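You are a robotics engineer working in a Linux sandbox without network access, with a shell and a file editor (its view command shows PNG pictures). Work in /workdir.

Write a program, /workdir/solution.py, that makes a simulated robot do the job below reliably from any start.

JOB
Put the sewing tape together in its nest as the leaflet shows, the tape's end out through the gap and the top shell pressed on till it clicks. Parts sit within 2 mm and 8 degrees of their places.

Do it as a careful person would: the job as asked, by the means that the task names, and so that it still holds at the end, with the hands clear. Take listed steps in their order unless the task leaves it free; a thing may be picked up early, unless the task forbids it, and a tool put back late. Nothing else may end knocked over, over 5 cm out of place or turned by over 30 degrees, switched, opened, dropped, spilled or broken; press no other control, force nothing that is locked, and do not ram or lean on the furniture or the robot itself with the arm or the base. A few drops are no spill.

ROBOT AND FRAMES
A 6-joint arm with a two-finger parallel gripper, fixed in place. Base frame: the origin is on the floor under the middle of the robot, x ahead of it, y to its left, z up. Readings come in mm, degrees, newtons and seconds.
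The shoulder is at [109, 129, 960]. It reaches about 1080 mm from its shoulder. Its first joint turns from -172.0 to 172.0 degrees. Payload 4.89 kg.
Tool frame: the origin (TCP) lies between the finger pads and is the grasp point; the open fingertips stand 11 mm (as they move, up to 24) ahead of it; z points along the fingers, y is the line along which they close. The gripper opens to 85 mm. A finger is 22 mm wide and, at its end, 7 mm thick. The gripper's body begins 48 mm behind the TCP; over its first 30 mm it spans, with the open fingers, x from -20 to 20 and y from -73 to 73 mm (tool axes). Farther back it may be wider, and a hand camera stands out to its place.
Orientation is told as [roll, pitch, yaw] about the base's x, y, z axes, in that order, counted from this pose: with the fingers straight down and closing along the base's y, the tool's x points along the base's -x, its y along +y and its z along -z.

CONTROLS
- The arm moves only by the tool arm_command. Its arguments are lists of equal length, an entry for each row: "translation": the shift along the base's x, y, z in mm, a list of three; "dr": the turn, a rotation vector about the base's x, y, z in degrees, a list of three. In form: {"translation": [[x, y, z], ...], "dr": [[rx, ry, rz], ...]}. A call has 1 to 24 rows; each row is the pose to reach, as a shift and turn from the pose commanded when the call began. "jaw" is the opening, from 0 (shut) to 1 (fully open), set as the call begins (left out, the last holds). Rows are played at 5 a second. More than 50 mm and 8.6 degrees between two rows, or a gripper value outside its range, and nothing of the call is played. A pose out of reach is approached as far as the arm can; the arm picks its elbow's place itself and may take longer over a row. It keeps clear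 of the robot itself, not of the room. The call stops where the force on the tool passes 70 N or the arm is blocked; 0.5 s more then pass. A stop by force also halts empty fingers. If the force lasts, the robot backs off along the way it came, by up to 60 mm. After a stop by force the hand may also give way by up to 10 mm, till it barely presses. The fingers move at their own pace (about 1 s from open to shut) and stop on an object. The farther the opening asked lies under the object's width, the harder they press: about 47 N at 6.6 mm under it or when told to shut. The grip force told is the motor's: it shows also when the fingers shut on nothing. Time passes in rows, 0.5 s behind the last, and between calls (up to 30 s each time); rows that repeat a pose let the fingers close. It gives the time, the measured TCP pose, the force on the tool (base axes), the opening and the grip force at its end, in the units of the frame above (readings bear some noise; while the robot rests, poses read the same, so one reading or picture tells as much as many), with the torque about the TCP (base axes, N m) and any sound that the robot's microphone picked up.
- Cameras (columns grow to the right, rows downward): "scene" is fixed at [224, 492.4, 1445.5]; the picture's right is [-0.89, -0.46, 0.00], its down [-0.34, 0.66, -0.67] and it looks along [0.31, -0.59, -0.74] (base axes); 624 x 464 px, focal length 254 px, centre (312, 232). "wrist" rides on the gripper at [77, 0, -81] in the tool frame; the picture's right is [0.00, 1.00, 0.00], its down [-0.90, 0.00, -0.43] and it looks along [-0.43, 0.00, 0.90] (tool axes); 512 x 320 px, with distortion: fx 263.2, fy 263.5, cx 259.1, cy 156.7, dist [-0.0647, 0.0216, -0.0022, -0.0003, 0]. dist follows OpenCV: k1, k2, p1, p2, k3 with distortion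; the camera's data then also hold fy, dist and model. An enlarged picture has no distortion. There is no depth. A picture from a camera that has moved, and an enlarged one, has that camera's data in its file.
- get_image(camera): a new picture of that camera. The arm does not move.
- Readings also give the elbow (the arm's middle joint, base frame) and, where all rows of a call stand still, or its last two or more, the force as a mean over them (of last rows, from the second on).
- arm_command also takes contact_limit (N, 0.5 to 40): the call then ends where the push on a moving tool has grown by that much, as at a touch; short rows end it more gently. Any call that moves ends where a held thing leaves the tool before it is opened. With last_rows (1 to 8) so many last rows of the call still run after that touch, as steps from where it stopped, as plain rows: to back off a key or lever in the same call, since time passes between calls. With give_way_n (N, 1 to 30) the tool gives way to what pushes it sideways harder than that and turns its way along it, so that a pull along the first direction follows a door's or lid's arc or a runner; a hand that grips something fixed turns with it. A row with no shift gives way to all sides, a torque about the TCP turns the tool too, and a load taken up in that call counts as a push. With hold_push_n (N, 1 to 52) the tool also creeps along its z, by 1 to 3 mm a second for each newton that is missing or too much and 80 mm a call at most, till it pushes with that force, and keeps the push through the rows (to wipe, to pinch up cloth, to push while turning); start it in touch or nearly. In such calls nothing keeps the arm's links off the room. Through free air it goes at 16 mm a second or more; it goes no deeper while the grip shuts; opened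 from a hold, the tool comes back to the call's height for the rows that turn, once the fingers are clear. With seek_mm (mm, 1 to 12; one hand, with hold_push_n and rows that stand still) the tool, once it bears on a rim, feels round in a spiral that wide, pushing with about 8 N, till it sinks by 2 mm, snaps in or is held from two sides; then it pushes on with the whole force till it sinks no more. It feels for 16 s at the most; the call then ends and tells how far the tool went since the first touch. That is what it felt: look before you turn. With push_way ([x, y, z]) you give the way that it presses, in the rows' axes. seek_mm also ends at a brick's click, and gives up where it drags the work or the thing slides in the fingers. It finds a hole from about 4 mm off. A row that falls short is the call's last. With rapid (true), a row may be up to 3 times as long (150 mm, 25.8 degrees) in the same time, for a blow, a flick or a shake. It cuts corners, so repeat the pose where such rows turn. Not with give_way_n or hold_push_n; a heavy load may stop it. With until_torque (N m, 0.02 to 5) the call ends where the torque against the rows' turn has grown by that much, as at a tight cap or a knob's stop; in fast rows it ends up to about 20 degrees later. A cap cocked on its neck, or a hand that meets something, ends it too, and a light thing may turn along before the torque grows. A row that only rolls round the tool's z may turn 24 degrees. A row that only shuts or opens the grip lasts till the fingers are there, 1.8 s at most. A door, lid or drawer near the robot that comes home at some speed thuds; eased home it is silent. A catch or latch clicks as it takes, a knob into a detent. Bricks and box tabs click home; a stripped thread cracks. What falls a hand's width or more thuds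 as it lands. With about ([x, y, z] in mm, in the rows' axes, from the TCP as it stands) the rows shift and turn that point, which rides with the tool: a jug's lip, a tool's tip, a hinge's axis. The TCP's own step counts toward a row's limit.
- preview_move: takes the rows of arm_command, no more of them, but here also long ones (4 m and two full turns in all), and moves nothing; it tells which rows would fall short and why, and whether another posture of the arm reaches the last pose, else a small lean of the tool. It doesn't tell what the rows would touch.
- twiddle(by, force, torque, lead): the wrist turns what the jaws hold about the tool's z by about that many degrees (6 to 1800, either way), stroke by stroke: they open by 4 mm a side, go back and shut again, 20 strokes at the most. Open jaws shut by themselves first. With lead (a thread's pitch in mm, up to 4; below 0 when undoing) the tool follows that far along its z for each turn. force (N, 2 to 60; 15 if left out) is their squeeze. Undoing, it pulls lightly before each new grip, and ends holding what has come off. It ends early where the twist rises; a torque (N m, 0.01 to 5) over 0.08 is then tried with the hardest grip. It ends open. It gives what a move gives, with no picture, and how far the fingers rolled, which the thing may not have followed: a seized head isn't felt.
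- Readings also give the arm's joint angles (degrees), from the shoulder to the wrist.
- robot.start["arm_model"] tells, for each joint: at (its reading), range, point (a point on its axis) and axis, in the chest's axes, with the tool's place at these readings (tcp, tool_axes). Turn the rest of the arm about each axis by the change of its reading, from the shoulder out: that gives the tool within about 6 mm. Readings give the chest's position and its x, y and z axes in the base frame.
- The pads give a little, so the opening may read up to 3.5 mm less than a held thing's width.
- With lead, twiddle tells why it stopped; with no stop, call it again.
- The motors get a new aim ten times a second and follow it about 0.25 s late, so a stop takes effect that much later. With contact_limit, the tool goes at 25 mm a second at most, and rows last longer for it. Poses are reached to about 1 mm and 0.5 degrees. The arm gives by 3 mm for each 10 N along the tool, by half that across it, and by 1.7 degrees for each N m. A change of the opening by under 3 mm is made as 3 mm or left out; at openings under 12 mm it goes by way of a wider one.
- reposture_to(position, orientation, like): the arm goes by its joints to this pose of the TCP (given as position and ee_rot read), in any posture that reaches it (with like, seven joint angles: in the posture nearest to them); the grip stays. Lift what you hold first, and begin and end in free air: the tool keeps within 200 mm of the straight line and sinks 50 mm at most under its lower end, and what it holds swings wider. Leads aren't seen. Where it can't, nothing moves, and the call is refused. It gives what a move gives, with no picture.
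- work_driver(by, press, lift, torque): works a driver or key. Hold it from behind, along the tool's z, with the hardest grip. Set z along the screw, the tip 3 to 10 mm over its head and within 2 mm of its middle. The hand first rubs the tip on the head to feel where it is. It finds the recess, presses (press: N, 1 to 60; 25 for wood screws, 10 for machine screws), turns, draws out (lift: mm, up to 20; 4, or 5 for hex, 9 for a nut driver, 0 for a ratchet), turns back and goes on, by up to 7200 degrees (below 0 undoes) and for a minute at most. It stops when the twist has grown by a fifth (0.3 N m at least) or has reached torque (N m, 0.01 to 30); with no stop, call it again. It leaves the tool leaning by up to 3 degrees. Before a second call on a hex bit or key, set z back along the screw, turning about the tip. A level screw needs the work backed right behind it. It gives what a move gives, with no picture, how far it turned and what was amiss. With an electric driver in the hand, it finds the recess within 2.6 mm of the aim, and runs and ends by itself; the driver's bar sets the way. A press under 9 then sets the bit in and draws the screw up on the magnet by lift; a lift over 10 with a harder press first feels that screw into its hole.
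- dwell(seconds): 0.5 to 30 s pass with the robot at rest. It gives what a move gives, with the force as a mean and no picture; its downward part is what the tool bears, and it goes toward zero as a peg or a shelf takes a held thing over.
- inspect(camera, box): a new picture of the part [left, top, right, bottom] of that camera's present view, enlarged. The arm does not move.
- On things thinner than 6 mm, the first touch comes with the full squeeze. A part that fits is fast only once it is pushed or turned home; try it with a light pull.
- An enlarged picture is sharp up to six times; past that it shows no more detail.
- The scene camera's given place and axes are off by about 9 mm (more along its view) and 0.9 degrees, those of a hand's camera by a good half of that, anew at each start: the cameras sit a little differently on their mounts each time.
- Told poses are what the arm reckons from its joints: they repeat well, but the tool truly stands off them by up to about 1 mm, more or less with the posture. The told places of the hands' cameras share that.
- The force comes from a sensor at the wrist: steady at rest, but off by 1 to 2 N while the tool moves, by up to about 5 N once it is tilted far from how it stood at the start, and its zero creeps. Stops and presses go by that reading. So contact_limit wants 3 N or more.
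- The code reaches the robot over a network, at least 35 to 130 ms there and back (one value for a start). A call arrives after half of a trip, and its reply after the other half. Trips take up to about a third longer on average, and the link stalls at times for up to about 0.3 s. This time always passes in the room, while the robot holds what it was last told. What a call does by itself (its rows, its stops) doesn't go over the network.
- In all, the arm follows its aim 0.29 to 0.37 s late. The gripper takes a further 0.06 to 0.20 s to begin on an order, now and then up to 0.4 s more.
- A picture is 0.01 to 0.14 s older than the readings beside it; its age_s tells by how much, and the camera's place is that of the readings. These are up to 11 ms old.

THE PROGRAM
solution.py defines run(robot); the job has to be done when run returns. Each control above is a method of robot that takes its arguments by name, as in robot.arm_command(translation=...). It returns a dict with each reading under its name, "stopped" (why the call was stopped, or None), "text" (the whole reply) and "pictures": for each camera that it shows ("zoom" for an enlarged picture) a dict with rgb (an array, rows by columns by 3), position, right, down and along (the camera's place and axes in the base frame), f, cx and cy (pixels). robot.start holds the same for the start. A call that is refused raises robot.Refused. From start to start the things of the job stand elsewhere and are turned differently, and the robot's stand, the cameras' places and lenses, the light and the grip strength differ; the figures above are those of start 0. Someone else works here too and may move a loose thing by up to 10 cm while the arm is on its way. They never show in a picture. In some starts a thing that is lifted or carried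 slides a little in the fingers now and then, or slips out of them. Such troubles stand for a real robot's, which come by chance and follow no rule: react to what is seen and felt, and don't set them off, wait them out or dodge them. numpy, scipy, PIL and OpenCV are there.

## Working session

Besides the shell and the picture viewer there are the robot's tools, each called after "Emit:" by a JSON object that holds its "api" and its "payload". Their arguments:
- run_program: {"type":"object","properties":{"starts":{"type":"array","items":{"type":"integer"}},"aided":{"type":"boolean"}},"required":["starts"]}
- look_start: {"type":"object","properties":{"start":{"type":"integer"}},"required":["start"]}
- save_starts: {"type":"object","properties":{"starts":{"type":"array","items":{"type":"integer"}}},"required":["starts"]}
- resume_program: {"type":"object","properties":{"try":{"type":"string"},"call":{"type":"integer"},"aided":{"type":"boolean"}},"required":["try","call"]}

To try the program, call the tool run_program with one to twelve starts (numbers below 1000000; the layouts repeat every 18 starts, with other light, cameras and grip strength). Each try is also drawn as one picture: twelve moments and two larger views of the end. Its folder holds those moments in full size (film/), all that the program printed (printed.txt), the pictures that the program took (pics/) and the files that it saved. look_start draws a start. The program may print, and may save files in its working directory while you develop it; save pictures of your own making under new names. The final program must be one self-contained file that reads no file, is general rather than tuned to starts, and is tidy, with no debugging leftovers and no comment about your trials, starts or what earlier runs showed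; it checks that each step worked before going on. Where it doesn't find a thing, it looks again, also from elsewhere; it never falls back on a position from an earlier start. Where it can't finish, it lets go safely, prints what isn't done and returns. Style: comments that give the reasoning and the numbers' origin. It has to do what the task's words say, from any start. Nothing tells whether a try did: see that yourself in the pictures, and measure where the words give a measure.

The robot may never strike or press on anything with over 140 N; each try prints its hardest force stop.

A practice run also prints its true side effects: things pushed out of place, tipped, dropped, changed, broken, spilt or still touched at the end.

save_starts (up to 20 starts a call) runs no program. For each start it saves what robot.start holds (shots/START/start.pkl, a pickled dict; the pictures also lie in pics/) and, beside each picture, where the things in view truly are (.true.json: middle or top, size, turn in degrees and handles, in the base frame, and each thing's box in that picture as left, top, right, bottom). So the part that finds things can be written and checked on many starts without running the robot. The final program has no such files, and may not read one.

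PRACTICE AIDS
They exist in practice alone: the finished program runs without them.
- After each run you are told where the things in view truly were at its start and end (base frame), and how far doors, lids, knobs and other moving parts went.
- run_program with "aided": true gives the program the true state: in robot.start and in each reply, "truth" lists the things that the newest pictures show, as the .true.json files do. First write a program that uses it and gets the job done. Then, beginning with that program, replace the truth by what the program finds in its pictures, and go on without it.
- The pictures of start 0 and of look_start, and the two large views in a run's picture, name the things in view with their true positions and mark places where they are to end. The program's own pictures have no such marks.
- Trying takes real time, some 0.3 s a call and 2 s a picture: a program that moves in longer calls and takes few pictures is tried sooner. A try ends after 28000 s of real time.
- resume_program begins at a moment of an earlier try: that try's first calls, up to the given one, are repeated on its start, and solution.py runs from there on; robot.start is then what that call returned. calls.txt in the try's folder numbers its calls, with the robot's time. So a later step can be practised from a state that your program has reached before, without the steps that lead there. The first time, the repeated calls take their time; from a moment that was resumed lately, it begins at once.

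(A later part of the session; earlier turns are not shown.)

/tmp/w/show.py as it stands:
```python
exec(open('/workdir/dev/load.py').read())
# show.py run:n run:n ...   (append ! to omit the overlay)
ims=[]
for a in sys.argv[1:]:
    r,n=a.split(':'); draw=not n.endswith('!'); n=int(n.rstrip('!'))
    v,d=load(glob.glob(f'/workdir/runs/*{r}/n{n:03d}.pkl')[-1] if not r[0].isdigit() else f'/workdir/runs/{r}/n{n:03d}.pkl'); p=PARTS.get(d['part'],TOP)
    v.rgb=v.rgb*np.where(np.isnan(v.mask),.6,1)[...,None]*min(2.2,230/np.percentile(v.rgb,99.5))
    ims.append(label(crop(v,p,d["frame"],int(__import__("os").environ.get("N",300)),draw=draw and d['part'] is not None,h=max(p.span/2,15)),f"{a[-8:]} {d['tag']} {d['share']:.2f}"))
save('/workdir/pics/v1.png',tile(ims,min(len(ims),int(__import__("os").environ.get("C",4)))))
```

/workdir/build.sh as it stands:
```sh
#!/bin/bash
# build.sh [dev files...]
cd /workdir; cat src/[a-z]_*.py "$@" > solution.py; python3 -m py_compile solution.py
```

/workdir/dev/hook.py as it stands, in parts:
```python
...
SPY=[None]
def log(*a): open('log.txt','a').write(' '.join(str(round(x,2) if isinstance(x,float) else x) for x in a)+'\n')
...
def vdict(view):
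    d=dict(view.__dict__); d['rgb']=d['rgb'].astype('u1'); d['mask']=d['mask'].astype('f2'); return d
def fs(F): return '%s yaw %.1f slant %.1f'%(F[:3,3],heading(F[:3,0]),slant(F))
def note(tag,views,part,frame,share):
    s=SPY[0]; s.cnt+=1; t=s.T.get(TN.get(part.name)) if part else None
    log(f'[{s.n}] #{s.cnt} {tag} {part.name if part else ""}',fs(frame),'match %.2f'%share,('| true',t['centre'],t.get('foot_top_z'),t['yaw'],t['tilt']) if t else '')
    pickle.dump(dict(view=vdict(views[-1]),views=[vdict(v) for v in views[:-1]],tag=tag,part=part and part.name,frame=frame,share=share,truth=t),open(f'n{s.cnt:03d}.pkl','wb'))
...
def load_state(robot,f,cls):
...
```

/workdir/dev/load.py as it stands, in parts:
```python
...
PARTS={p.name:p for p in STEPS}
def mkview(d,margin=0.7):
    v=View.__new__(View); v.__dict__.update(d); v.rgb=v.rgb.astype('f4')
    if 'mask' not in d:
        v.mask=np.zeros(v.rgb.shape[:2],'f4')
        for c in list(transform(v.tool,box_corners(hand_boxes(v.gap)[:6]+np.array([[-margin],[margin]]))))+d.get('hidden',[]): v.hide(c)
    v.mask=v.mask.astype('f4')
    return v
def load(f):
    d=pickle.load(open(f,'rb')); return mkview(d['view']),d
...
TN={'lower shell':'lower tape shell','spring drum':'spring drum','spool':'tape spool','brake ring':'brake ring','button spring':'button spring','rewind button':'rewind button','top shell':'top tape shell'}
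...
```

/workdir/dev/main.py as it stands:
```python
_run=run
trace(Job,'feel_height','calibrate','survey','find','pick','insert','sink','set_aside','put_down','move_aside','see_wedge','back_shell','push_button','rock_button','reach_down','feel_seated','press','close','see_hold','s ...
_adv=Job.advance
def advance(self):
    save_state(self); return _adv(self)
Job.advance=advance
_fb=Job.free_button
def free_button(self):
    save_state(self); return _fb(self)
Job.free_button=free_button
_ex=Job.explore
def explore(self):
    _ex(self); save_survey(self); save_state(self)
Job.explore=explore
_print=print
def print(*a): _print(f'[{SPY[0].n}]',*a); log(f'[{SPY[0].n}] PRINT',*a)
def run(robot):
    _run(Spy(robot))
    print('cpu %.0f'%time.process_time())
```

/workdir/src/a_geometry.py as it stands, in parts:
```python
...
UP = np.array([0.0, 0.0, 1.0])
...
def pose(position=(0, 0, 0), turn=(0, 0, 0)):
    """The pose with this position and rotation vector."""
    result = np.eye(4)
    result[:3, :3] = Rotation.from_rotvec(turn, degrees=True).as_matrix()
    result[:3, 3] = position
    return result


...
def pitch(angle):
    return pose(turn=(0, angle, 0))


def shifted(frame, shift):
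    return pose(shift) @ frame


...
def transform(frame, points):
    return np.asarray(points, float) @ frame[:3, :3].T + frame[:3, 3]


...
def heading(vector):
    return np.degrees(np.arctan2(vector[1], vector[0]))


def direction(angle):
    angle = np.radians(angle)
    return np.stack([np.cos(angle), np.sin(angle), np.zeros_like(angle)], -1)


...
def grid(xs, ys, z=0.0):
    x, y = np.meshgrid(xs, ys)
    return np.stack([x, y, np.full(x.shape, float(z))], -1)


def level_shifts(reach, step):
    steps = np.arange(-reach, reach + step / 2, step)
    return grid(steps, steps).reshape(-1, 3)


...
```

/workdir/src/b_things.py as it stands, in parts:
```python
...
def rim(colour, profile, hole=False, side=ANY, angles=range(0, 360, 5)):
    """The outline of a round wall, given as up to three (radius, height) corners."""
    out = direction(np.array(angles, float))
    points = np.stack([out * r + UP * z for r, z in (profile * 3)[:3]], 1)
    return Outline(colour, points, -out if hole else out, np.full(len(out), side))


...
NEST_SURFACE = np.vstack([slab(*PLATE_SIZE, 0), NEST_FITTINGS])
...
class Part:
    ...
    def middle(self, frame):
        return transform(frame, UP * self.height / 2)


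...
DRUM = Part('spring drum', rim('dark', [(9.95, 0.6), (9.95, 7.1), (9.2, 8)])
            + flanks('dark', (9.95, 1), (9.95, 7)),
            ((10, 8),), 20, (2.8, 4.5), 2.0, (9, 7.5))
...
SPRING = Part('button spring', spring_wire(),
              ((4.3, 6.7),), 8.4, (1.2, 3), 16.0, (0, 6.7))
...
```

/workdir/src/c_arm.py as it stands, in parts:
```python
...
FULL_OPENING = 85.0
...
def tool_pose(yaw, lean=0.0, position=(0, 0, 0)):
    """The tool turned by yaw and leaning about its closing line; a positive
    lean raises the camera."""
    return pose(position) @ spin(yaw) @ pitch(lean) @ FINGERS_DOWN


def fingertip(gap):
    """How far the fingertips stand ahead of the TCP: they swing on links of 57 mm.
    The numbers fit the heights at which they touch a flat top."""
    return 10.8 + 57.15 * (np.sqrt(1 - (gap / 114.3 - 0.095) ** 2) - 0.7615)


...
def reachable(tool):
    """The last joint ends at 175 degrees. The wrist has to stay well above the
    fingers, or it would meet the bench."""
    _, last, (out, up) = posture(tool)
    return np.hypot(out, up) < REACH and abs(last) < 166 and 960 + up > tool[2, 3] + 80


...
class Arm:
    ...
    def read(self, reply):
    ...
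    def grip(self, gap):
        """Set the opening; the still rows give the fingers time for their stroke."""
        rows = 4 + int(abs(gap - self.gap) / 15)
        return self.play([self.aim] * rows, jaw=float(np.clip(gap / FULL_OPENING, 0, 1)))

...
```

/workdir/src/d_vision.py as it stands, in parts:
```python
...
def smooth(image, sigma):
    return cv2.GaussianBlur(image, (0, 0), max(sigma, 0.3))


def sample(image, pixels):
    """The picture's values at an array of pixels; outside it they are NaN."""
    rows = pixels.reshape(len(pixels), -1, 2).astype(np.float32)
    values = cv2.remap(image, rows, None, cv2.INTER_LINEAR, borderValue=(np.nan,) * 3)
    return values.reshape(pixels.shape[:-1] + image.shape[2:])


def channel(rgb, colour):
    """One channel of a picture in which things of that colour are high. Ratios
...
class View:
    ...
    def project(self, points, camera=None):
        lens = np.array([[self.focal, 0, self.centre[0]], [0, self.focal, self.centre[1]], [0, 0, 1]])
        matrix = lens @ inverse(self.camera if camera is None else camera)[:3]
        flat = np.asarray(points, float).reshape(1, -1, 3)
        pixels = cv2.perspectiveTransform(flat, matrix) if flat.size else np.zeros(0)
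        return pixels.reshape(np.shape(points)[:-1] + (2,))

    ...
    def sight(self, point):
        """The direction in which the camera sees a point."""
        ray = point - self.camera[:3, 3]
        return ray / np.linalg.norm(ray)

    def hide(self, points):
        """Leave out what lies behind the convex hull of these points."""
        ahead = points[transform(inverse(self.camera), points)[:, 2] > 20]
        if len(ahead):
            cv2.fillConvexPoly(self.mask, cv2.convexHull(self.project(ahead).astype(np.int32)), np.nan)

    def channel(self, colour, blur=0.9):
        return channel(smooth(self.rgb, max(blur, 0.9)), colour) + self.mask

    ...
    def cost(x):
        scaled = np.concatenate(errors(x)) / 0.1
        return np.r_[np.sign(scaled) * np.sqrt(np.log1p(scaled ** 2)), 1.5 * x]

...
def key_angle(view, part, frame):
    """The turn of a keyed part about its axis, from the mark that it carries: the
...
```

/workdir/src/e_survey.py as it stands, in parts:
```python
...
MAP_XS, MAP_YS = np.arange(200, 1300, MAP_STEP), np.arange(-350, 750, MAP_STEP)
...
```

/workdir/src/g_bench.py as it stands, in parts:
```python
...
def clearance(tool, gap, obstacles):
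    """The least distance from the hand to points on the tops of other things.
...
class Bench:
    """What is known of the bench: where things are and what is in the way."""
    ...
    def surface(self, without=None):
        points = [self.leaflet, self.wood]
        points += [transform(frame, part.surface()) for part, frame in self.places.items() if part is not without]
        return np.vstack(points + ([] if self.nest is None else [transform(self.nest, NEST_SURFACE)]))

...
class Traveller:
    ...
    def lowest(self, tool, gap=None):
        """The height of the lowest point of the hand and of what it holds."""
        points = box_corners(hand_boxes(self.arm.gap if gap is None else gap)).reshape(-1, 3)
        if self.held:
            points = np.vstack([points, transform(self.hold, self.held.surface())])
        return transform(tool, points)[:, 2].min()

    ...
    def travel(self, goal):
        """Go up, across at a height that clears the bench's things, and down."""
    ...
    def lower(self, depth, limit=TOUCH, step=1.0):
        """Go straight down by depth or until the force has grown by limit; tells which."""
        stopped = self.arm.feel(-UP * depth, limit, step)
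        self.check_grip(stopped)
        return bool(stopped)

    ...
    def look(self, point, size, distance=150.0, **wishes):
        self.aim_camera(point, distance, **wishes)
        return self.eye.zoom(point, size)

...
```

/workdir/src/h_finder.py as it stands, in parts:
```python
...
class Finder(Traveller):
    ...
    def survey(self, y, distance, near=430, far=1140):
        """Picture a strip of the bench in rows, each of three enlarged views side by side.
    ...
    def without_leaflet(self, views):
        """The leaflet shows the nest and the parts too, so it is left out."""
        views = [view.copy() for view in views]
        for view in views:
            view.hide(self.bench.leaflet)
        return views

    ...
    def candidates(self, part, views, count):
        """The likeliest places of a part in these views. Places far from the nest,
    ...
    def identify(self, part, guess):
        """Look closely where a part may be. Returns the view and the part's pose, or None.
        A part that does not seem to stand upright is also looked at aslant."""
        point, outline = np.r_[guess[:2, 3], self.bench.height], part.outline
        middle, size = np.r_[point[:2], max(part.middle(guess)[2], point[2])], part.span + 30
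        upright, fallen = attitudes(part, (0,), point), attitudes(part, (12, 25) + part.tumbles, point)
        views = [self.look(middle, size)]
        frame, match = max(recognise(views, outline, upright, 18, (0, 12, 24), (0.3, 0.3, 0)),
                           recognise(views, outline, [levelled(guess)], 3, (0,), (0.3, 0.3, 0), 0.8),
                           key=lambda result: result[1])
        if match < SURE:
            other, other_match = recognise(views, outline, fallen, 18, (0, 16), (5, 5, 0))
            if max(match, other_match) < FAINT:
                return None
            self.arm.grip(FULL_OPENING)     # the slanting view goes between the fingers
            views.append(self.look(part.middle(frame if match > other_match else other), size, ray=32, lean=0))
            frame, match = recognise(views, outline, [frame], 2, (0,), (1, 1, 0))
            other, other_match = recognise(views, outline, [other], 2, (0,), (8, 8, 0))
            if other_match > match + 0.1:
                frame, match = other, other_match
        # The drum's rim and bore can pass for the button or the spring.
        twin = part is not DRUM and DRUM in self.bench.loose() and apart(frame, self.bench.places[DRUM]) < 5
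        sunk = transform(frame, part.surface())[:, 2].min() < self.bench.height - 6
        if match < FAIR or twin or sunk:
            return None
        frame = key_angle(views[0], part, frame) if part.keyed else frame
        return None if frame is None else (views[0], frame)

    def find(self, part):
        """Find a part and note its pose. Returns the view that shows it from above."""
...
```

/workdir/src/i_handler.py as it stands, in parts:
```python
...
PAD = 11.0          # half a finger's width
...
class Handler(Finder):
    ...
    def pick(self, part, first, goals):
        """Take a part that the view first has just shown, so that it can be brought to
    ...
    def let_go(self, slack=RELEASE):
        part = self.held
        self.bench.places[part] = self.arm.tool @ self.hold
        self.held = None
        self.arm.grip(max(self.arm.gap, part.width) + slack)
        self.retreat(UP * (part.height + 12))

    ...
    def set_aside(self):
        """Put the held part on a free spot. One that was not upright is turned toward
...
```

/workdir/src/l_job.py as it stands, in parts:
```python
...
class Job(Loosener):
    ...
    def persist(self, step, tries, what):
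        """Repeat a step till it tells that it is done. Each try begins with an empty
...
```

Emit:
{"api": "resume_program", "payload": {"try": "044_start8", "call": 114, "aided": true}}

```text
start 8: the program ran to its end; ended at 328 s after 92 calls; force stops 0; side effects: none; picture: runs/046_start8/film.png
truly, at the start (base frame, mm): lower tape shell middle [773.0, 77.0, 740.0], turned -114.0 degrees; spring drum middle [770.0, 307.0, 734.0], turned 178.0 degrees; tape spool middle [581.0, 176.0, 737.0], turned -68.0 degrees; rewind button middle [851.0, 122.0, 735.0], turned 138.0 degrees; top tape shell middle [710.0, 267.0, 738.0], turned -6.0 degrees
truly, at the end (base frame, mm): lower tape shell middle [810.0, 223.0, 752.0], turned 0.0 degrees; spring drum middle [810.0, 219.0, 748.0], turned 97.0 degrees; tape spool middle [581.0, 176.0, 737.0], turned -68.0 degrees; rewind button middle [851.0, 122.0, 735.0], turned 138.0 degrees; top tape shell middle [710.0, 267.0, 738.0], turned -6.0 degrees; small parts board middle [947.0, 163.0, 741.0], turned 0.0 degrees; sewing tape leaflet middle [817.0, 493.0, 863.0], turned 11.0 degrees; press ram middle [1227.0, 277.0, 797.0], turned 0.0 degrees; tooling rack middle [1255.0, 215.0, 752.0], turned 0.0 degrees
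```

```bash
cd /workdir && grep -v "^      " runs/046_start8/log.txt | cut -c1-190 | sed "s/('| true',/T/" | head -60
```

```text
{'top shell': array([709.82, 267.29, 729.22]), 'spring drum': array([770.01, 307.23, 730.09]), 'spool': array([588.04, 178.9 , 730.06]), 'brake ring': array([971.89, 192.21, 749.66]), 'butto
[114] > find spring drum
[117] #28 rec1 spring drum [754.16 310.22 733.58] yaw 0.0 slant 0.0 match 0.00 T [820.0, 320.0, 734.0], [730.0, 738.0], 177.0, 0)
[117] #29 rec1 spring drum [769.86 306.37 730.89] yaw -0.0 slant 0.0 match 0.00 T [820.0, 320.0, 734.0], [730.0, 738.0], 177.0, 0)
[117] #30 rec72 spring drum [756.   287.9  759.68] yaw 15.2 slant 89.8 match 0.00 T [820.0, 320.0, 734.0], [730.0, 738.0], 177.0, 0)
[117] > survey
[141] #31 rec1 spring drum [819.91 321.13 730.44] yaw -0.0 slant 0.0 match 1.00 T [820.0, 320.0, 734.0], [730.0, 738.0], 177.0, 0)
[141] #32 rec1 spring drum [819.85 321.12 734.34] yaw -0.0 slant 0.0 match 1.00 T [820.0, 320.0, 734.0], [730.0, 738.0], 177.0, 0)
   state 150
[150] > find spring drum
[153] #33 rec1 spring drum [641.44  62.78 732.07] yaw 0.0 slant 0.0 match 0.32 T [640.0, 63.0, 740.0], [727.0, 752.0], 87.0, 90)
[153] #34 rec1 spring drum [638.02  62.6  737.86] yaw -90.1 slant 0.0 match 0.18 T [640.0, 63.0, 740.0], [727.0, 752.0], 87.0, 90)
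[153] #35 rec72 spring drum [645.03  62.84 738.95] yaw -94.8 slant 89.3 match 0.78 T [640.0, 63.0, 740.0], [727.0, 752.0], 87.0, 90)
[157] #36 rec1 spring drum [641.3   62.84 731.93] yaw 0.0 slant 0.6 match 0.29 T [640.0, 63.0, 740.0], [727.0, 752.0], 87.0, 90)
[157] #37 rec1 spring drum [645.01  62.9  738.37] yaw -91.3 slant 89.4 match 0.81 T [640.0, 63.0, 740.0], [727.0, 752.0], 87.0, 90)
[157] > move_aside spring drum
[157] > find spring drum
[160] #38 rec1 spring drum [641.61  62.49 730.93] yaw 0.0 slant 0.0 match 0.22 T [640.0, 63.0, 740.0], [727.0, 752.0], 87.0, 90)
[160] #39 rec1 spring drum [642.33  62.94 737.59] yaw -91.3 slant 0.0 match 0.21 T [640.0, 63.0, 740.0], [727.0, 752.0], 87.0, 90)
[160] #40 rec72 spring drum [636.26  62.53 737.95] yaw 80.5 slant 89.1 match 0.69 T [640.0, 63.0, 740.0], [727.0, 752.0], 87.0, 90)
[164] #41 rec1 spring drum [641.79  63.36 731.79] yaw 0.0 slant 0.7 match 0.25 T [640.0, 63.0, 740.0], [727.0, 752.0], 87.0, 90)
[164] #42 rec1 spring drum [636.3   62.68 739.27] yaw 86.4 slant 89.5 match 0.72 T [640.0, 63.0, 740.0], [727.0, 752.0], 87.0, 90)
[164] > pick spring drum
[166] > confirm spring drum
[168] #43 confirm spring drum [636.33  63.41 740.49] yaw 85.8 slant 89.2 match 0.36 T [640.0, 63.0, 740.0], [727.0, 752.0], 87.0, 90)
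[168] #44 confirm spring drum [636.42  63.36 739.93] yaw 86.7 slant 89.4 match 0.74 T [640.0, 63.0, 740.0], [727.0, 752.0], 87.0, 90)
[169] > reach_down spring drum
[171] < reach_down 0.01
[173] > set_aside
   state 177
[177] > find spring drum
[180] #45 rec1 spring drum [681.31  98.15 730.08] yaw 0.0 slant 0.0 match 0.94 T [681.0, 98.0, 734.0], [730.0, 738.0], 36.0, 0)
[180] #46 rec1 spring drum [681.49  98.57 736.36] yaw -31.1 slant 0.0 match 0.40 T [681.0, 98.0, 734.0], [730.0, 738.0], 36.0, 0)
[180] > pick spring drum
[182] > confirm spring drum
[184] #47 confirm spring drum [681.3   98.16 729.44] yaw 0.0 slant 0.0 match 0.22 T [681.0, 98.0, 734.0], [730.0, 738.0], 36.0, 0)
[184] #48 confirm spring drum [681.72  98.73 729.8 ] yaw 0.0 slant 0.4 match 0.90 T [681.0, 98.0, 734.0], [730.0, 738.0], 36.0, 0)
[185] > reach_down spring drum
[187] < reach_down 0.29
[189] > insert spring drum
[190] > see_hold
[192] #49 see_hold spring drum [856.64 233.   770.57] yaw 60.9 slant 0.1 match 0.98 T [857.0, 233.0, 775.0], [771.0, 778.0], 96.0, 0)
[192] #50 see_hold spring drum [856.7  233.01 770.52] yaw 60.9 slant 0.4 match 0.98 T [857.0, 233.0, 775.0], [771.0, 778.0], 96.0, 0)
[192] > see_stack
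[194] #51 see_stack lower shell [810.55 220.25 741.58] yaw -89.4 slant 0.0 match 0.89 T [810.0, 224.0, 752.0], [742.0, 763.0], 0.0, 0)
[194] #52 see_stack lower shell [810.57 220.27 741.57] yaw -89.4 slant 0.5 match 0.89 T [810.0, 224.0, 752.0], [742.0, 763.0], 0.0, 0)
[195] > sink
[197] < sink True
   state 199
[199] > find spring drum
[202] #53 rec1 spring drum [810.48 219.58 744.46] yaw -0.0 slant 0.0 match 1.00 T [810.0, 219.0, 748.0], [744.0, 752.0], 97.0, 0)
[202] #54 rec1 spring drum [810.48 219.58 743.05] yaw 60.9 slant 0.0 match 1.00 T [810.0, 219.0, 748.0], [744.0, 752.0], 97.0, 0)
[202] > feel_seated spring drum
[202] > feel_height
[206] < feel_height 750.97
[206] < feel_seated -0.1
```

```bash
cd /workdir && cat >> dev/t_tumble.py <<'EOF'
def run(robot):
    job=load_state(robot,'/workdir/runs/046_start8/state_150.pkl',Job)
    first=job.find(DRUM); F=job.bench.places[DRUM]; log(fs(F))
    if F[0,3]<641: job.bench.places[DRUM]=F@pose((0,0,8))@pitch(180)
    job.pick(DRUM,first,None); job.set_aside()
    try:
        while len(job.bench.seated)<2 and SPY[0].n<300:
            try: job.persist(job.advance,1,'x')
            except GiveUp as e:
                if 'x did not' not in str(e): raise
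    except GiveUp as e: print(e)
EOF
./build.sh dev/hook.py dev/main.py dev/t_tumble.py
```

```text
(no output)
```

Emit:
{"api": "resume_program", "payload": {"try": "046_start8", "call": 150, "aided": true}}

```text
start 8: the program ran to its end; ended at 320 s after 49 calls; force stops 0; side effects: tp drum is still touched; picture: runs/047_start8/film.png
truly, at the start (base frame, mm): lower tape shell middle [773.0, 77.0, 740.0], turned -114.0 degrees; spring drum middle [770.0, 307.0, 734.0], turned 178.0 degrees; tape spool middle [581.0, 176.0, 737.0], turned -68.0 degrees; rewind button middle [851.0, 122.0, 735.0], turned 138.0 degrees; top tape shell middle [710.0, 267.0, 738.0], turned -6.0 degrees
truly, at the end (base frame, mm): lower tape shell middle [811.0, 224.0, 752.0], turned 0.0 degrees; spring drum middle [811.0, 220.0, 748.0], turned 123.0 degrees; tape spool middle [581.0, 176.0, 737.0], turned -68.0 degrees; rewind button middle [851.0, 122.0, 735.0], turned 138.0 degrees; top tape shell middle [710.0, 267.0, 738.0], turned -6.0 degrees; small parts board middle [947.0, 163.0, 741.0], turned 0.0 degrees; sewing tape leaflet middle [817.0, 493.0, 863.0], turned 11.0 degrees; press ram middle [1227.0, 277.0, 797.0], turned 0.0 degrees; tooling rack middle [1255.0, 215.0, 752.0], turned 0.0 degrees
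```

```bash
cd /workdir && grep "#" runs/047_start8/log.txt | cut -c1-190 | sed "s/('| true',/T/" | head -60; python3 - <<'EOF'
import re
L=[l for l in open('/workdir/runs/047_start8/log.txt') if re.match(r'\[\d+\] #',l)]
print(len(L))
EOF
```

```text
[153] #33 rec1 spring drum [639.67  63.05 732.07] yaw -0.0 slant 0.0 match 0.22 T [640.0, 63.0, 740.0], [727.0, 752.0], 87.0, 90)
[153] #34 rec1 spring drum [639.17  63.34 737.85] yaw -90.1 slant 0.0 match 0.14 T [640.0, 63.0, 740.0], [727.0, 752.0], 87.0, 90)
[153] #35 rec72 spring drum [644.87  63.01 738.43] yaw -96.5 slant 88.9 match 0.74 T [640.0, 63.0, 740.0], [727.0, 752.0], 87.0, 90)
[157] #36 rec1 spring drum [639.77  62.99 734.  ] yaw -0.0 slant 0.4 match 0.24 T [640.0, 63.0, 740.0], [727.0, 752.0], 87.0, 90)
[157] #37 rec1 spring drum [644.78  63.05 738.32] yaw -91.8 slant 89.2 match 0.78 T [640.0, 63.0, 740.0], [727.0, 752.0], 87.0, 90)
[161] #38 confirm spring drum [644.77  63.04 738.92] yaw -91.6 slant 89.2 match 0.86 T [640.0, 63.0, 740.0], [727.0, 752.0], 87.0, 90)
[161] #39 confirm spring drum [644.64  63.14 739.16] yaw -91.0 slant 89.7 match 1.00 T [640.0, 63.0, 740.0], [727.0, 752.0], 87.0, 90)
[173] #40 rec1 spring drum [687.64  99.56 730.68] yaw -0.0 slant 0.0 match 1.00 T [686.0, 96.0, 738.0], [728.0, 747.0], 179.0, 150)
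[173] #41 rec1 spring drum [687.63  99.56 733.26] yaw -62.1 slant 0.0 match 1.00 T [686.0, 96.0, 738.0], [728.0, 747.0], 179.0, 150)
[177] #42 confirm spring drum [687.56  99.58 729.49] yaw 0.0 slant 0.0 match 0.99 T [686.0, 96.0, 738.0], [728.0, 747.0], 179.0, 150)
[177] #43 confirm spring drum [687.35  99.44 729.86] yaw 0.0 slant 0.5 match 0.99 T [686.0, 96.0, 738.0], [728.0, 747.0], 179.0, 150)
[185] #44 see_hold spring drum [855.1  233.01 770.57] yaw -59.4 slant 0.2 match 1.00 T [855.0, 233.0, 775.0], [771.0, 779.0], 123.0, 179)
[185] #45 see_hold spring drum [854.91 232.98 770.8 ] yaw -59.4 slant 0.8 match 1.00 T [855.0, 233.0, 775.0], [771.0, 779.0], 123.0, 179)
[187] #46 see_stack lower shell [810.44 220.27 741.58] yaw -89.4 slant 0.0 match 0.89 T [810.0, 224.0, 752.0], [742.0, 763.0], 0.0, 0)
[187] #47 see_stack lower shell [810.48 220.29 741.56] yaw -89.4 slant 0.7 match 0.89 T [810.0, 224.0, 752.0], [742.0, 763.0], 0.0, 0)
[195] #48 rec1 spring drum [811.07 220.13 744.6 ] yaw -0.0 slant 0.0 match 1.00 T [811.0, 220.0, 748.0], [744.0, 752.0], 123.0, 180)
[195] #49 rec1 spring drum [811.05 220.12 742.97] yaw -59.4 slant 0.0 match 0.99 T [811.0, 220.0, 748.0], [744.0, 752.0], 123.0, 180)
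17
```

```bash
cd /workdir && N=250 C=5 python3 /tmp/w/show.py 047_start8:35! 047_start8:37! 047_start8:39! 047_start8:41! 047_start8:43! 047_start8:49! 046_start8:45! 046_start8:48! 046_start8:53! 046_start8:44!
```

```text
(no output)
```

View /workdir/pics/v1.png

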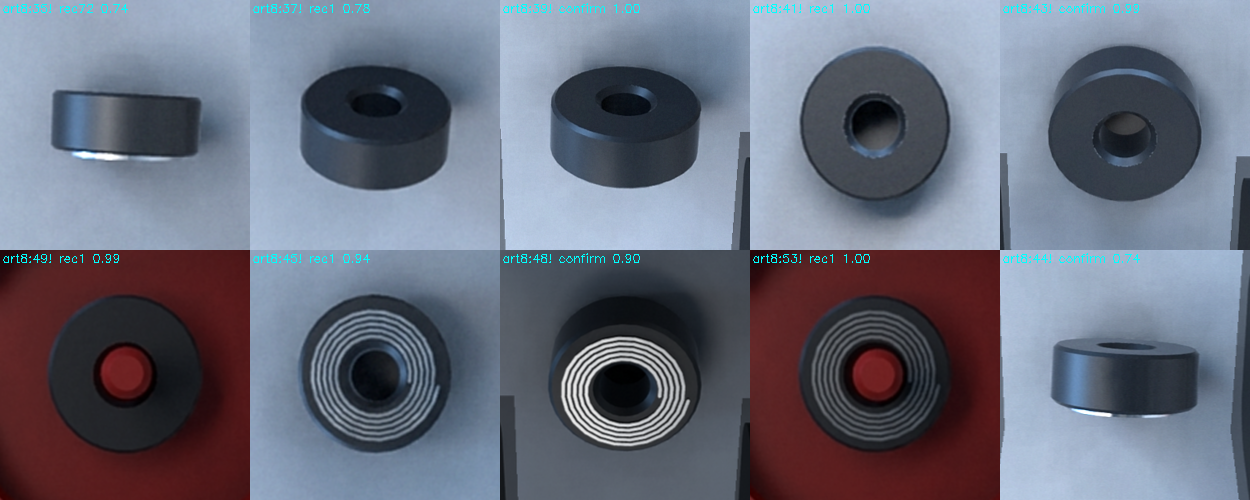

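```bash
cd /workdir && cat > /tmp/w/coil.py <<'EOF'
exec(open('/workdir/dev/load.py').read())
import re
def coil(views,frame):
    def facing(view): return -view.sight(frame[:3,3])@frame[:3,2]
    view=max(views,key=lambda v:abs(facing(v)))
    rays=direction(np.arange(0,360,10.))[:,None]
    image=view.channel('bright')
    c,r=(sample(image,view.project(transform(frame,rays*np.arange(*radii,0.1)[:,None]+UP*DRUM.height*(facing(view)>0)))) for radii in ((5.2,7.8),(8.7,9.3)))
    return np.nanmedian(c.max(1)-r.min(1)),np.nanmedian(c.mean(1)-r.min(1)),facing(view)
out=[]
for lf in sorted(glob.glob('/workdir/runs/03[79]*/log.txt')+glob.glob('/workdir/runs/04*/log.txt')):
    last=None
    for l in open(lf):
        m=re.match(r'\[(\d+)\] #(\d+) rec1 spring drum.*match (\S+)',l)
        if not m or float(m.group(3))<0.6 or m.group(1)==last: continue
        last=m.group(1)
        v,d=load(lf.replace('log.txt',f'n{int(m.group(2)):03d}.pkl')); vs=[mkview(x) for x in d.get('views',[])]+[v]
        out.append((*np.round(coil(vs,d['frame']),2),lf.split('/')[-2],m.group(2),d['truth'] and d['truth']['tilt']))
for o in sorted(out)[:16]: print(*o)
print(len(out),sorted(out)[-1])
EOF
python3 /tmp/w/coil.py
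```

```text
-0.04 -0.05 -0.51 046_start8 42 90
-0.01 -0.03 0.55 046_start8 37 90
0.0 -0.01 0.56 047_start8 37 90
0.05 0.04 1.0 047_start8 48 180
0.1 0.09 1.0 047_start8 40 150
0.6 0.49 1.0 037_start6 38 0
0.61 0.5 1.0 044_start8 10 0
0.61 0.52 1.0 037_start1 34 0
0.62 0.47 1.0 043_start3 37 0
0.62 0.49 1.0 039_start3 153 0
0.62 0.49 1.0 043_start3 30 0
0.62 0.49 1.0 044_start3 38 0
0.62 0.51 1.0 044_start3 10 0
0.63 0.48 1.0 044_start10 60 0
0.63 0.49 1.0 046_start8 53 0
0.63 0.5 1.0 044_start3 31 0
74 (np.float64(0.84), np.float64(0.65), np.float64(1.0), '044_start5', '28', 0)
```

```bash
cd /workdir && python3 - <<'EOF'
def sub(f,a,b):
    s=open(f).read(); assert s.count(a)==1,(f,a,s.count(a)); open(f,'w').write(s.replace(a,b))
s=open('src/d_vision.py').read()
s=s.rstrip('\n')+'''


def coil_end(views, frame):
    """The drum's pose, turned over if need be. Its outline is the same both ways up, but
    only its top shows the coil, at least 1.8 times as bright as the rim."""
    def facing(view):
        return -view.sight(frame[:3, 3]) @ frame[:3, 2]

    view = max(views, key=lambda each: abs(facing(each)))
    rays, face = direction(np.arange(0, 360, 10.0))[:, None], UP * DRUM.height * (facing(view) > 0)
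    coil, edge = (sample(view.channel('bright'), view.project(transform(frame, rays * radii[:, None] + face)))
                  for radii in (np.arange(5.2, 7.8, 0.1), np.arange(8.7, 9.3, 0.1)))
    shows = np.mean(coil.max(1) - edge.min(1) > np.log(1.35)) > 0.4
    return frame if shows == (facing(view) > 0) else frame @ pose(UP * DRUM.height) @ pitch(180)
'''
open('src/d_vision.py','w').write(s)
sub('src/h_finder.py',"""            self.arm.grip(FULL_OPENING)     # the slanting view goes between the fingers
            views.append(self.look(part.middle(frame if match > other_match else other), size, ray=32, lean=0))
""","""            self.arm.grip(FULL_OPENING)     # the slanting view goes between the fingers
            # Of a drum on its side, one of the faces has to show.
            yaws = heading(other[:3, 2]) + np.array([0, 30, -30, 180, 150, -150]) if part is DRUM else None
            views.append(self.look(part.middle(frame if match > other_match else other), size,
                                   yaws=yaws, ray=32, lean=0))
""")
sub('src/h_finder.py',"""        frame = key_angle(views[0], part, frame) if part.keyed else frame
""","""        if part is DRUM:
            frame = coil_end(views, frame)
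        elif part.keyed:
            frame = key_angle(views[0], part, frame)
""")
EOF
cat > dev/t_tumble.py <<'EOF'
def lay(job,part,spot,over=False):
    arm=job.arm; first=job.find(part); w=2*part.radius; tip=fingertip(w); inset=min(4.5,part.height/2)
    def plan(part,goals):
        F=job.bench.places[part]; obs=job.bench.surface(part)
        ts=[tool_pose(y,-20) for y in range(0,360,15)]
        ts=[shifted(t,part.middle(F)-transform(t,(inset-PAD,0,tip-inset))) for t in ts]
        ts=[shifted(t,UP*max(0,F[2,3]+.6-job.lowest(t,w))) for t in ts]
        return min([t for t in ts if reachable(t) and reachable(shifted(t,UP*50))],key=lambda t:job.cost(t,clearance(t,w+6,obs)+.01))
    job.plan=plan; job.pick(part,first,None); del job.plan
    t=tool_pose(0,60); t=shifted(t,np.array(spot)-part.middle(t@job.hold)); t=shifted(t,UP*(job.bench.height-job.lowest(t)))
    job.travel(shifted(t,UP*15)); job.lower(20); job.let_go(6)
def go_on(job,n,calls):
    try:
        while len(job.bench.seated)<n and SPY[0].n<calls:
            try: job.persist(job.advance,1,'x')
            except GiveUp as e:
                if 'x did not' not in str(e): raise
    except GiveUp as e: print(e)
def run(robot):
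    job=load_state(robot,'/workdir/runs/044_start9/state_STATE.pkl',Job)
    lay(job,SPRING,(620,120,730)); go_on(job,5,520)
EOF
ls runs/044_start9/state_3*; python3 - <<'EOF'
import pickle
for n in (348,349,350):
    try: d=pickle.load(open(f'/workdir/runs/044_start9/state_{n}.pkl','rb')); print(n,{k:v[:3,3].round() for k,v in d['bench']['places'].items()},d['bench']['seated'])
    except Exception as e: pass
EOF
```

```text
runs/044_start9/state_314.pkl
runs/044_start9/state_321.pkl
runs/044_start9/state_342.pkl
runs/044_start9/state_349.pkl
runs/044_start9/state_374.pkl
runs/044_start9/state_395.pkl
349 {'button spring': array([517., 223., 731.]), 'top shell': array([674., 220., 729.]), 'rewind button': array([672., 131., 730.]), 'lower shell': array([760., 220., 742.]), 'spring drum': array([760., 220., 744.]), 'spool': array([760., 219., 744.]), 'brake ring': array([761., 219., 754.])} ['lower shell', 'spring drum', 'spool', 'brake ring']
```

```bash
cd /workdir && sed -i 's/state_STATE/state_349/' dev/t_tumble.py && ./build.sh dev/hook.py dev/main.py dev/t_tumble.py
```

```text
(no output)
```

Emit:
{"api": "resume_program", "payload": {"try": "044_start9", "call": 349, "aided": true}}

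```text
start 9: the program crashed; ended at 614 s after 12 calls; force stops 0; side effects: none; picture: runs/048_start9/film.png
truly, at the start (base frame, mm): lower tape shell middle [806.0, 97.0, 740.0], turned -140.0 degrees; spring drum middle [847.0, 173.0, 734.0], turned -158.0 degrees; tape spool middle [759.0, 325.0, 737.0], turned 175.0 degrees; brake ring middle [967.0, 306.0, 751.0], turned 18.0 degrees; button spring middle [517.0, 224.0, 733.0], turned -71.0 degrees; rewind button middle [700.0, 345.0, 748.0], turned 62.0 degrees; top tape shell middle [678.0, 335.0, 738.0], turned 24.0 degrees
truly, at the end (base frame, mm): lower tape shell middle [760.0, 224.0, 752.0], turned 0.0 degrees; tape spool middle [761.0, 212.0, 751.0], turned 0.0 degrees; brake ring middle [761.0, 220.0, 757.0], turned -177.0 degrees; button spring middle [519.0, 226.0, 733.0], turned -71.0 degrees; top tape shell middle [674.0, 221.0, 738.0], turned -10.0 degrees; sewing tape leaflet middle [721.0, 500.0, 863.0], turned 5.0 degrees; small parts board middle [952.0, 272.0, 741.0], turned 18.0 degrees
Traceback (most recent call last):
  File "solution.py", line 1937, in run
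    lay(job,SPRING,(620,120,730)); go_on(job,5,520)
    ~~~^^^^^^^^^^^^^^^^^^^^^^^^^^
  File "solution.py", line 1925, in lay
    job.plan=plan; job.pick(part,first,None); del job.plan
                   ~~~~~~~~^^^^^^^^^^^^^^^^^
  File "solution.py", line 1876, in g
    try: r=f(self,*a,**k)
           ~^^^^^^^^^^^^^
  File "solution.py", line 1389, in pick
    raise Trouble(f'the fingers did not close on the {part.name}')
<run_path>.Trouble: the fingers did not close on the button spring
```

```bash
cd /workdir && cat runs/048_start9/log.txt | cut -c1-190 | sed "s/('| true',/T/" | tail -18
```

```text
[349] > find button spring
      350 t=598.3 rows=10  -> [550.4, 277.5, 813.2] [-0.2, 11.3, 60.0] F=[0.1, -0.8, -0.6] gap=26.8 g=0.1  
[352] #87 rec1 button spring [516.75 223.22 731.43] yaw 60.0 slant 0.0 match 1.00 T [517.0, 224.0, 733.0], [730.0, 737.0], -71.0, 0)
[352] #88 rec1 button spring [516.75 223.23 731.23] yaw -180.0 slant 0.0 match 1.00 T [517.0, 224.0, 733.0], [730.0, 737.0], -71.0, 0)
[352] > pick button spring
      353 t=601.2 rows=4 {'jaw': 0.172} -> [550.6, 277.5, 813.2] [-0.1, 11.3, 60.0] F=[0.5, -1.1, -0.7] gap=14.8 g=0.0  
      354 t=603.3 rows=7  -> [509.4, 210.3, 786.9] [0.1, -19.8, 60.0] F=[-0.2, -0.2, 0.3] gap=14.8 g=0.1  
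[354] > confirm button spring
[356] #89 confirm button spring [516.73 223.23 729.76] yaw 60.0 slant 0.0 match 0.63 T [517.0, 224.0, 733.0], [730.0, 737.0], -71.0, 0)
[356] #90 confirm button spring [516.52 223.31 729.8 ] yaw 60.0 slant 0.3 match 0.77 T [517.0, 224.0, 733.0], [730.0, 737.0], -71.0, 0)
      357 t=605.7 rows=2  -> [509.6, 211.5, 767.6] [0.1, -19.8, 60.0] F=[0.0, 0.1, 0.1] gap=14.8 g=0.1  
[357] > reach_down button spring
      358 t=608.1 rows=10 {'contact_limit': 3.5} -> [509.8, 211.1, 756.6] [0.1, -19.8, 60.0] F=[-0.4, -0.6, 1.0] gap=14.8 g=0.0 stopped in row 9: the force on the tool changed by 
      359 t=609.2 rows=2  -> [509.8, 211.2, 756.6] [0.1, -19.8, 60.0] F=[-0.1, -0.4, 0.9] gap=14.8 g=0.0  
[359] < reach_down 0.13
      360 t=611.5 rows=4 {'jaw': 0.054} -> [508.7, 210.9, 757.7] [0.1, -20.0, 60.0] F=[-1.0, -0.9, 1.2] gap=4.0 g=0.3 stopped in row 4: the held thing left the tool; th 
      361 t=613.6 rows=4 {'jaw': 0.172} -> [508.6, 210.8, 757.6] [0.1, -19.9, 60.0] F=[0.1, -0.4, 0.0] gap=14.8 g=0.0  
[361] ! pick: the fingers did not close on the button spring
```

```bash
cd /workdir && sed -i 's/tool_pose(y,-20)/tool_pose(y,0)/; s/t=tool_pose(0,60); t=shifted(t,np.array(spot)/t=tool_pose(0,64); t=shifted(t,np.array(spot)/' dev/t_tumble.py && ./build.sh dev/hook.py dev/main.py dev/t_tumble.py
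```

```text
(no output)
```

Emit:
{"api": "resume_program", "payload": {"try": "044_start9", "call": 349, "aided": true}}

```text
start 9: the program ran to its end; ended at 717 s after 68 calls; force stops 0; side effects: tp spring is still touched; picture: runs/049_start9/film.png
truly, at the start (base frame, mm): lower tape shell middle [806.0, 97.0, 740.0], turned -140.0 degrees; spring drum middle [847.0, 173.0, 734.0], turned -158.0 degrees; tape spool middle [759.0, 325.0, 737.0], turned 175.0 degrees; brake ring middle [967.0, 306.0, 751.0], turned 18.0 degrees; button spring middle [517.0, 224.0, 733.0], turned -71.0 degrees; rewind button middle [700.0, 345.0, 748.0], turned 62.0 degrees; top tape shell middle [678.0, 335.0, 738.0], turned 24.0 degrees
truly, at the end (base frame, mm): lower tape shell middle [760.0, 224.0, 752.0], turned 0.0 degrees; spring drum middle [760.0, 220.0, 748.0], turned 22.0 degrees; tape spool middle [760.0, 212.0, 751.0], turned 0.0 degrees; brake ring middle [759.0, 220.0, 757.0], turned -177.0 degrees; rewind button middle [672.0, 132.0, 735.0], turned 30.0 degrees; top tape shell middle [674.0, 221.0, 738.0], turned -10.0 degrees; small parts board middle [952.0, 272.0, 741.0], turned 18.0 degrees; sewing tape leaflet middle [721.0, 500.0, 863.0], turned 5.0 degrees; press ram middle [1177.0, 277.0, 797.0], turned 0.0 degrees; tooling rack middle [1205.0, 215.0, 752.0], turned 0.0 degrees
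```

```bash
cd /workdir && grep -v "^      " runs/049_start9/log.txt | cut -c1-170 | sed "s/('| true',/T/; s/button spring//" | sed -n '8,70p'
```

```text
[357] > reach_down 
[359] < reach_down 0.23
   state 365
[365] > find 
[368] #91 rec1  [624.74 119.57 737.85] yaw 60.0 slant 0.0 match 0.15 T [623.0, 122.0, 734.0], [728.0, 740.0], -90.0, 90)
[368] #92 rec1  [618.52 119.55 733.87] yaw -104.4 slant 0.0 match 0.05 T [623.0, 122.0, 734.0], [728.0, 740.0], -90.0, 90)
[368] #93 rec72  [626.66 121.05 734.56] yaw -113.5 slant 89.9 match 0.66 T [623.0, 122.0, 734.0], [728.0, 740.0], -90.0, 90)
[372] #94 rec1  [624.87 119.77 729.75] yaw 120.0 slant 0.1 match 0.11 T [623.0, 122.0, 734.0], [728.0, 740.0], -90.0, 90)
[372] #95 rec1  [626.67 121.3  734.3 ] yaw -107.7 slant 89.5 match 0.65 T [623.0, 122.0, 734.0], [728.0, 740.0], -90.0, 90)
[372] > move_aside 
[372] > find 
[375] #96 rec1  [628.37 119.67 741.73] yaw -60.0 slant 0.0 match 0.08 T [623.0, 122.0, 734.0], [728.0, 740.0], -90.0, 90)
[375] #97 rec1  [626.47 119.84 735.11] yaw -167.7 slant 0.0 match 0.09 T [623.0, 122.0, 734.0], [728.0, 740.0], -90.0, 90)
[375] #98 rec72  [626.93 121.54 735.5 ] yaw 90.1 slant 89.9 match 0.80 T [623.0, 122.0, 734.0], [728.0, 740.0], -90.0, 90)
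[379] #99 rec1  [626.34 119.69 731.03] yaw 132.3 slant 0.6 match 0.07 T [623.0, 122.0, 734.0], [728.0, 740.0], -90.0, 90)
[379] #100 rec1  [626.91 121.66 733.83] yaw 89.9 slant 90.1 match 0.71 T [623.0, 122.0, 734.0], [728.0, 740.0], -90.0, 90)
[379] > pick 
[381] > confirm 
[383] #101 confirm  [626.91 121.2  733.73] yaw 90.1 slant 89.8 match 0.76 T [623.0, 122.0, 734.0], [728.0, 740.0], -90.0, 90)
[383] #102 confirm  [626.8  121.2  733.91] yaw 89.9 slant 90.2 match 0.69 T [623.0, 122.0, 734.0], [728.0, 740.0], -90.0, 90)
[384] > reach_down 
[386] < reach_down 0.23
[388] > set_aside
   state 392
[392] > find 
[395] #103 rec1  [608.84 129.35 731.12] yaw 0.0 slant 0.0 match 1.00 T [609.0, 130.0, 733.0], [730.0, 737.0], -127.0, 180)
[395] #104 rec1  [608.85 129.36 730.94] yaw 87.5 slant 0.0 match 1.00 T [609.0, 130.0, 733.0], [730.0, 737.0], -127.0, 180)
[395] > pick 
[397] > confirm 
[399] #105 confirm  [608.82 129.36 729.98] yaw 60.0 slant 0.0 match 0.69 T [609.0, 130.0, 733.0], [730.0, 737.0], -127.0, 180)
[399] #106 confirm  [608.67 129.29 729.88] yaw 60.0 slant 0.4 match 0.86 T [609.0, 130.0, 733.0], [730.0, 737.0], -127.0, 180)
[400] > reach_down 
[402] < reach_down 0.03
[404] > insert 
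[405] > see_hold
[407] #107 see_hold  [759.94 171.68 771.18] yaw 60.0 slant 0.4 match 1.00 T [760.0, 172.0, 775.0], [771.0, 778.0], -127.0, 180)
[407] #108 see_hold  [759.91 171.19 770.59] yaw 60.0 slant 1.3 match 1.00 T [760.0, 172.0, 775.0], [771.0, 778.0], -127.0, 180)
[407] > see_stack
[409] #109 see_stack lower shell [760.26 219.35 741.78] yaw -89.9 slant 0.0 match 0.88 T [760.0, 224.0, 752.0], [742.0, 763.0], 0.0, 0)
[409] #110 see_stack brake ring [760.44 219.33 754.93] yaw -89.9 slant 1.9 match 0.69 T [761.0, 220.0, 757.0], [755.0, 759.0], -177.0, 0)
[410] > sink
[411] < sink True
[413] > feel_seated 
[413] > feel_height
[417] < feel_height 764.63
[417] < feel_seated 0.15
```

```bash
cd /workdir && cat > dev/t_far.py <<'EOF'
def run(robot):
    y=robot.start['position'][1]
    job=load_state(robot,'/workdir/runs/049_start9/state_365.pkl' if y>100 else '/workdir/runs/046_start8/state_150.pkl',Job)
    out={}
    for d,(a,b) in ((270,(520,730)),(390,(430,900))):
        out[d]=[vdict(v) for v in job.survey(y+40,d,a,b)]
    b=dict(job.bench.__dict__); b['seated']=[p.name for p in b['seated']]; b['places']={p.name:f for p,f in b['places'].items()}
    pickle.dump(dict(views=out,bench=b,T=SPY[0].T),open('far.pkl','wb'))
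EOF
./build.sh dev/hook.py dev/main.py dev/t_far.py; grep " 365 t=" runs/049_start9/log.txt | cut -c1-100;  grep " 150 t=" runs/046_start8/log.txt | cut -c1-100; head -3 runs/049_start9/calls.txt; tail -2 runs/049_start9/calls.txt
```

```text
      365 t=624.2 rows=6  -> [635.9, 120.3, 770.8] [0.4, 64.0, 0.2] F=[-1.1, -1.4, 1.8] gap=14.8 g=0
      150 t=228.0 rows=7  -> [660.0, 60.7, 776.7] [0.3, 60.2, 0.3] F=[-0.3, 1.1, 1.7] gap=25.9 g=0.1
1 5.5 s arm_command
2 6.5 s arm_command
3 7.6 s dwell
416 714.2 s arm_command
417 717.1 s arm_command
```

Emit:
{"api": "resume_program", "payload": {"try": "049_start9", "call": 365, "aided": true}}

```text
start 9: the program ran to its end; ended at 667 s after 50 calls; force stops 0; side effects: none; picture: runs/050_start9/film.png
truly, at the start (base frame, mm): lower tape shell middle [806.0, 97.0, 740.0], turned -140.0 degrees; spring drum middle [847.0, 173.0, 734.0], turned -158.0 degrees; tape spool middle [759.0, 325.0, 737.0], turned 175.0 degrees; brake ring middle [967.0, 306.0, 751.0], turned 18.0 degrees; button spring middle [517.0, 224.0, 733.0], turned -71.0 degrees; rewind button middle [700.0, 345.0, 748.0], turned 62.0 degrees; top tape shell middle [678.0, 335.0, 738.0], turned 24.0 degrees
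truly, at the end (base frame, mm): lower tape shell middle [760.0, 224.0, 752.0], turned 0.0 degrees; tape spool middle [761.0, 212.0, 751.0], turned 0.0 degrees; brake ring middle [761.0, 220.0, 757.0], turned -177.0 degrees; button spring middle [623.0, 122.0, 734.0], turned -90.0 degrees; rewind button middle [672.0, 132.0, 735.0], turned 30.0 degrees; top tape shell middle [674.0, 221.0, 738.0], turned -10.0 degrees; small parts board middle [952.0, 272.0, 741.0], turned 18.0 degrees; sewing tape leaflet middle [721.0, 500.0, 863.0], turned 5.0 degrees
```

Emit:
{"api": "resume_program", "payload": {"try": "046_start8", "call": 150, "aided": true}}

```text
start 8: the program ran to its end; ended at 271 s after 50 calls; force stops 0; side effects: none; picture: runs/051_start8/film.png
truly, at the start (base frame, mm): lower tape shell middle [773.0, 77.0, 740.0], turned -114.0 degrees; spring drum middle [770.0, 307.0, 734.0], turned 178.0 degrees; tape spool middle [581.0, 176.0, 737.0], turned -68.0 degrees; rewind button middle [851.0, 122.0, 735.0], turned 138.0 degrees; top tape shell middle [710.0, 267.0, 738.0], turned -6.0 degrees
truly, at the end (base frame, mm): lower tape shell middle [810.0, 224.0, 752.0], turned 0.0 degrees; spring drum middle [640.0, 63.0, 740.0], turned 87.0 degrees; tape spool middle [581.0, 176.0, 737.0], turned -68.0 degrees; brake ring middle [972.0, 191.0, 751.0], turned 0.0 degrees; button spring middle [978.0, 288.0, 733.0], turned -144.0 degrees; rewind button middle [851.0, 122.0, 735.0], turned 138.0 degrees; top tape shell middle [710.0, 267.0, 738.0], turned -6.0 degrees; small parts board middle [947.0, 163.0, 741.0], turned 0.0 degrees; sewing tape leaflet middle [817.0, 493.0, 863.0], turned 11.0 degrees
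```

```bash
cd /workdir && cat >> src/e_survey.py <<'EOF'


def specks(view, height):
    """Places where anything small stands out from the plain bench, whatever its attitude,
    as (score, position). Long edges, as of a patch of sun, also show 24 mm farther on."""
    points, scale = grid(MAP_XS, MAP_YS, height), view.focal / (view.camera[2, 3] - height)
    light = channel(smooth(view.rgb, 0.9), 'bright')
    detail = smooth(np.nan_to_num(np.abs(light - smooth(light, 2 * scale)) + view.mask), 3 * scale)
    table = np.nan_to_num(sample(detail, view.project(points)))
    scores = table - cv2.dilate(table, cv2.circle(np.zeros((25, 25), np.uint8), (12, 12), 12, 1))
    peaks = (table == cv2.dilate(table, np.ones((9, 9)))) & (scores > 0.02)
    return list(zip(scores[peaks], points[peaks]))
EOF
cat > /tmp/w/far.py <<'EOF'
exec(open('/workdir/dev/load.py').read())
for r,part in (('050_start9',SPRING),('051_start8',DRUM)):
    d=pickle.load(open(f'/workdir/runs/{r}/far.pkl','rb'))
    b=Bench(); b.__dict__.update(d['bench']); b.seated=[PARTS[n] for n in d['bench']['seated']]; b.places={PARTS[n]:f for n,f in d['bench']['places'].items()}
    j=Job.__new__(Job); j.bench=b; print(r,d['T'][TN[part.name]]['centre'])
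    for k,vs in d['views'].items():
        vs=[mkview(x) for x in vs]
        print(k,[c[:2,3].round().tolist() for c in j.candidates(part,vs,6)])
        found=[]
        for v in j.without_leaflet(vs):
            for P in [transform(b.nest,NEST_SURFACE),b.wood[b.wood[:,2]<b.height+20]]+[transform(f,o.surface()) for o,f in b.places.items() if o is not part]:
                P=np.vstack([P,P*(1,1,0)+UP*b.height]); v.hide(np.vstack([P+s for s in level_shifts(3,6)]))
            found+=specks(v,b.height+5)
        print('  specks',[(round(float(s),3),p[:2].round().tolist()) for s,p in sorted(found,key=first_item,reverse=True)[:8]])
EOF
python3 /tmp/w/far.py
```

```text
050_start9 [623.0, 122.0, 734.0]
270 [[776.0, 193.0], [756.0, 166.0], [703.0, 231.0], [427.0, 86.0], [776.0, 166.0], [623.0, 127.0]]
  specks [(0.104, [624.0, 122.0]), (0.101, [624.0, 122.0]), (0.057, [426.0, 86.0]), (0.049, [426.0, 86.0]), (0.043, [386.0, -30.0]), (0.036, [476.0, -54.0]), (0.032, [436.0, 118.0]), (0.026, [450.0, 160.0])]
390 [[786.0, 271.0], [809.0, 271.0], [715.0, 272.0], [758.0, 271.0], [936.0, 235.0], [739.0, 272.0]]
  specks [(0.072, [624.0, 122.0]), (0.07, [622.0, 122.0]), (0.067, [624.0, 122.0]), (0.064, [342.0, 64.0]), (0.061, [342.0, 64.0]), (0.056, [450.0, 106.0]), (0.054, [450.0, 108.0]), (0.049, [348.0, 142.0])]
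051_start8 [640.0, 63.0, 740.0]
270 [[639.0, 63.0], [760.0, 176.0], [560.0, 162.0], [784.0, 239.0], [787.0, 196.0], [746.0, 260.0]]
  specks [(0.194, [642.0, 60.0]), (0.183, [642.0, 60.0]), (0.119, [646.0, 62.0]), (0.101, [644.0, 70.0]), (0.041, [478.0, -58.0]), (0.039, [424.0, 40.0]), (0.039, [390.0, -48.0]), (0.035, [498.0, 222.0])]
390 [[646.0, 63.0], [824.0, 196.0], [922.0, 233.0], [760.0, 174.0], [834.0, 279.0], [784.0, 238.0]]
  specks [(0.129, [642.0, 58.0]), (0.127, [642.0, 58.0]), (0.121, [648.0, 58.0]), (0.107, [638.0, 68.0]), (0.107, [638.0, 68.0]), (0.095, [272.0, -18.0]), (0.063, [356.0, -198.0]), (0.06, [238.0, -190.0])]
```

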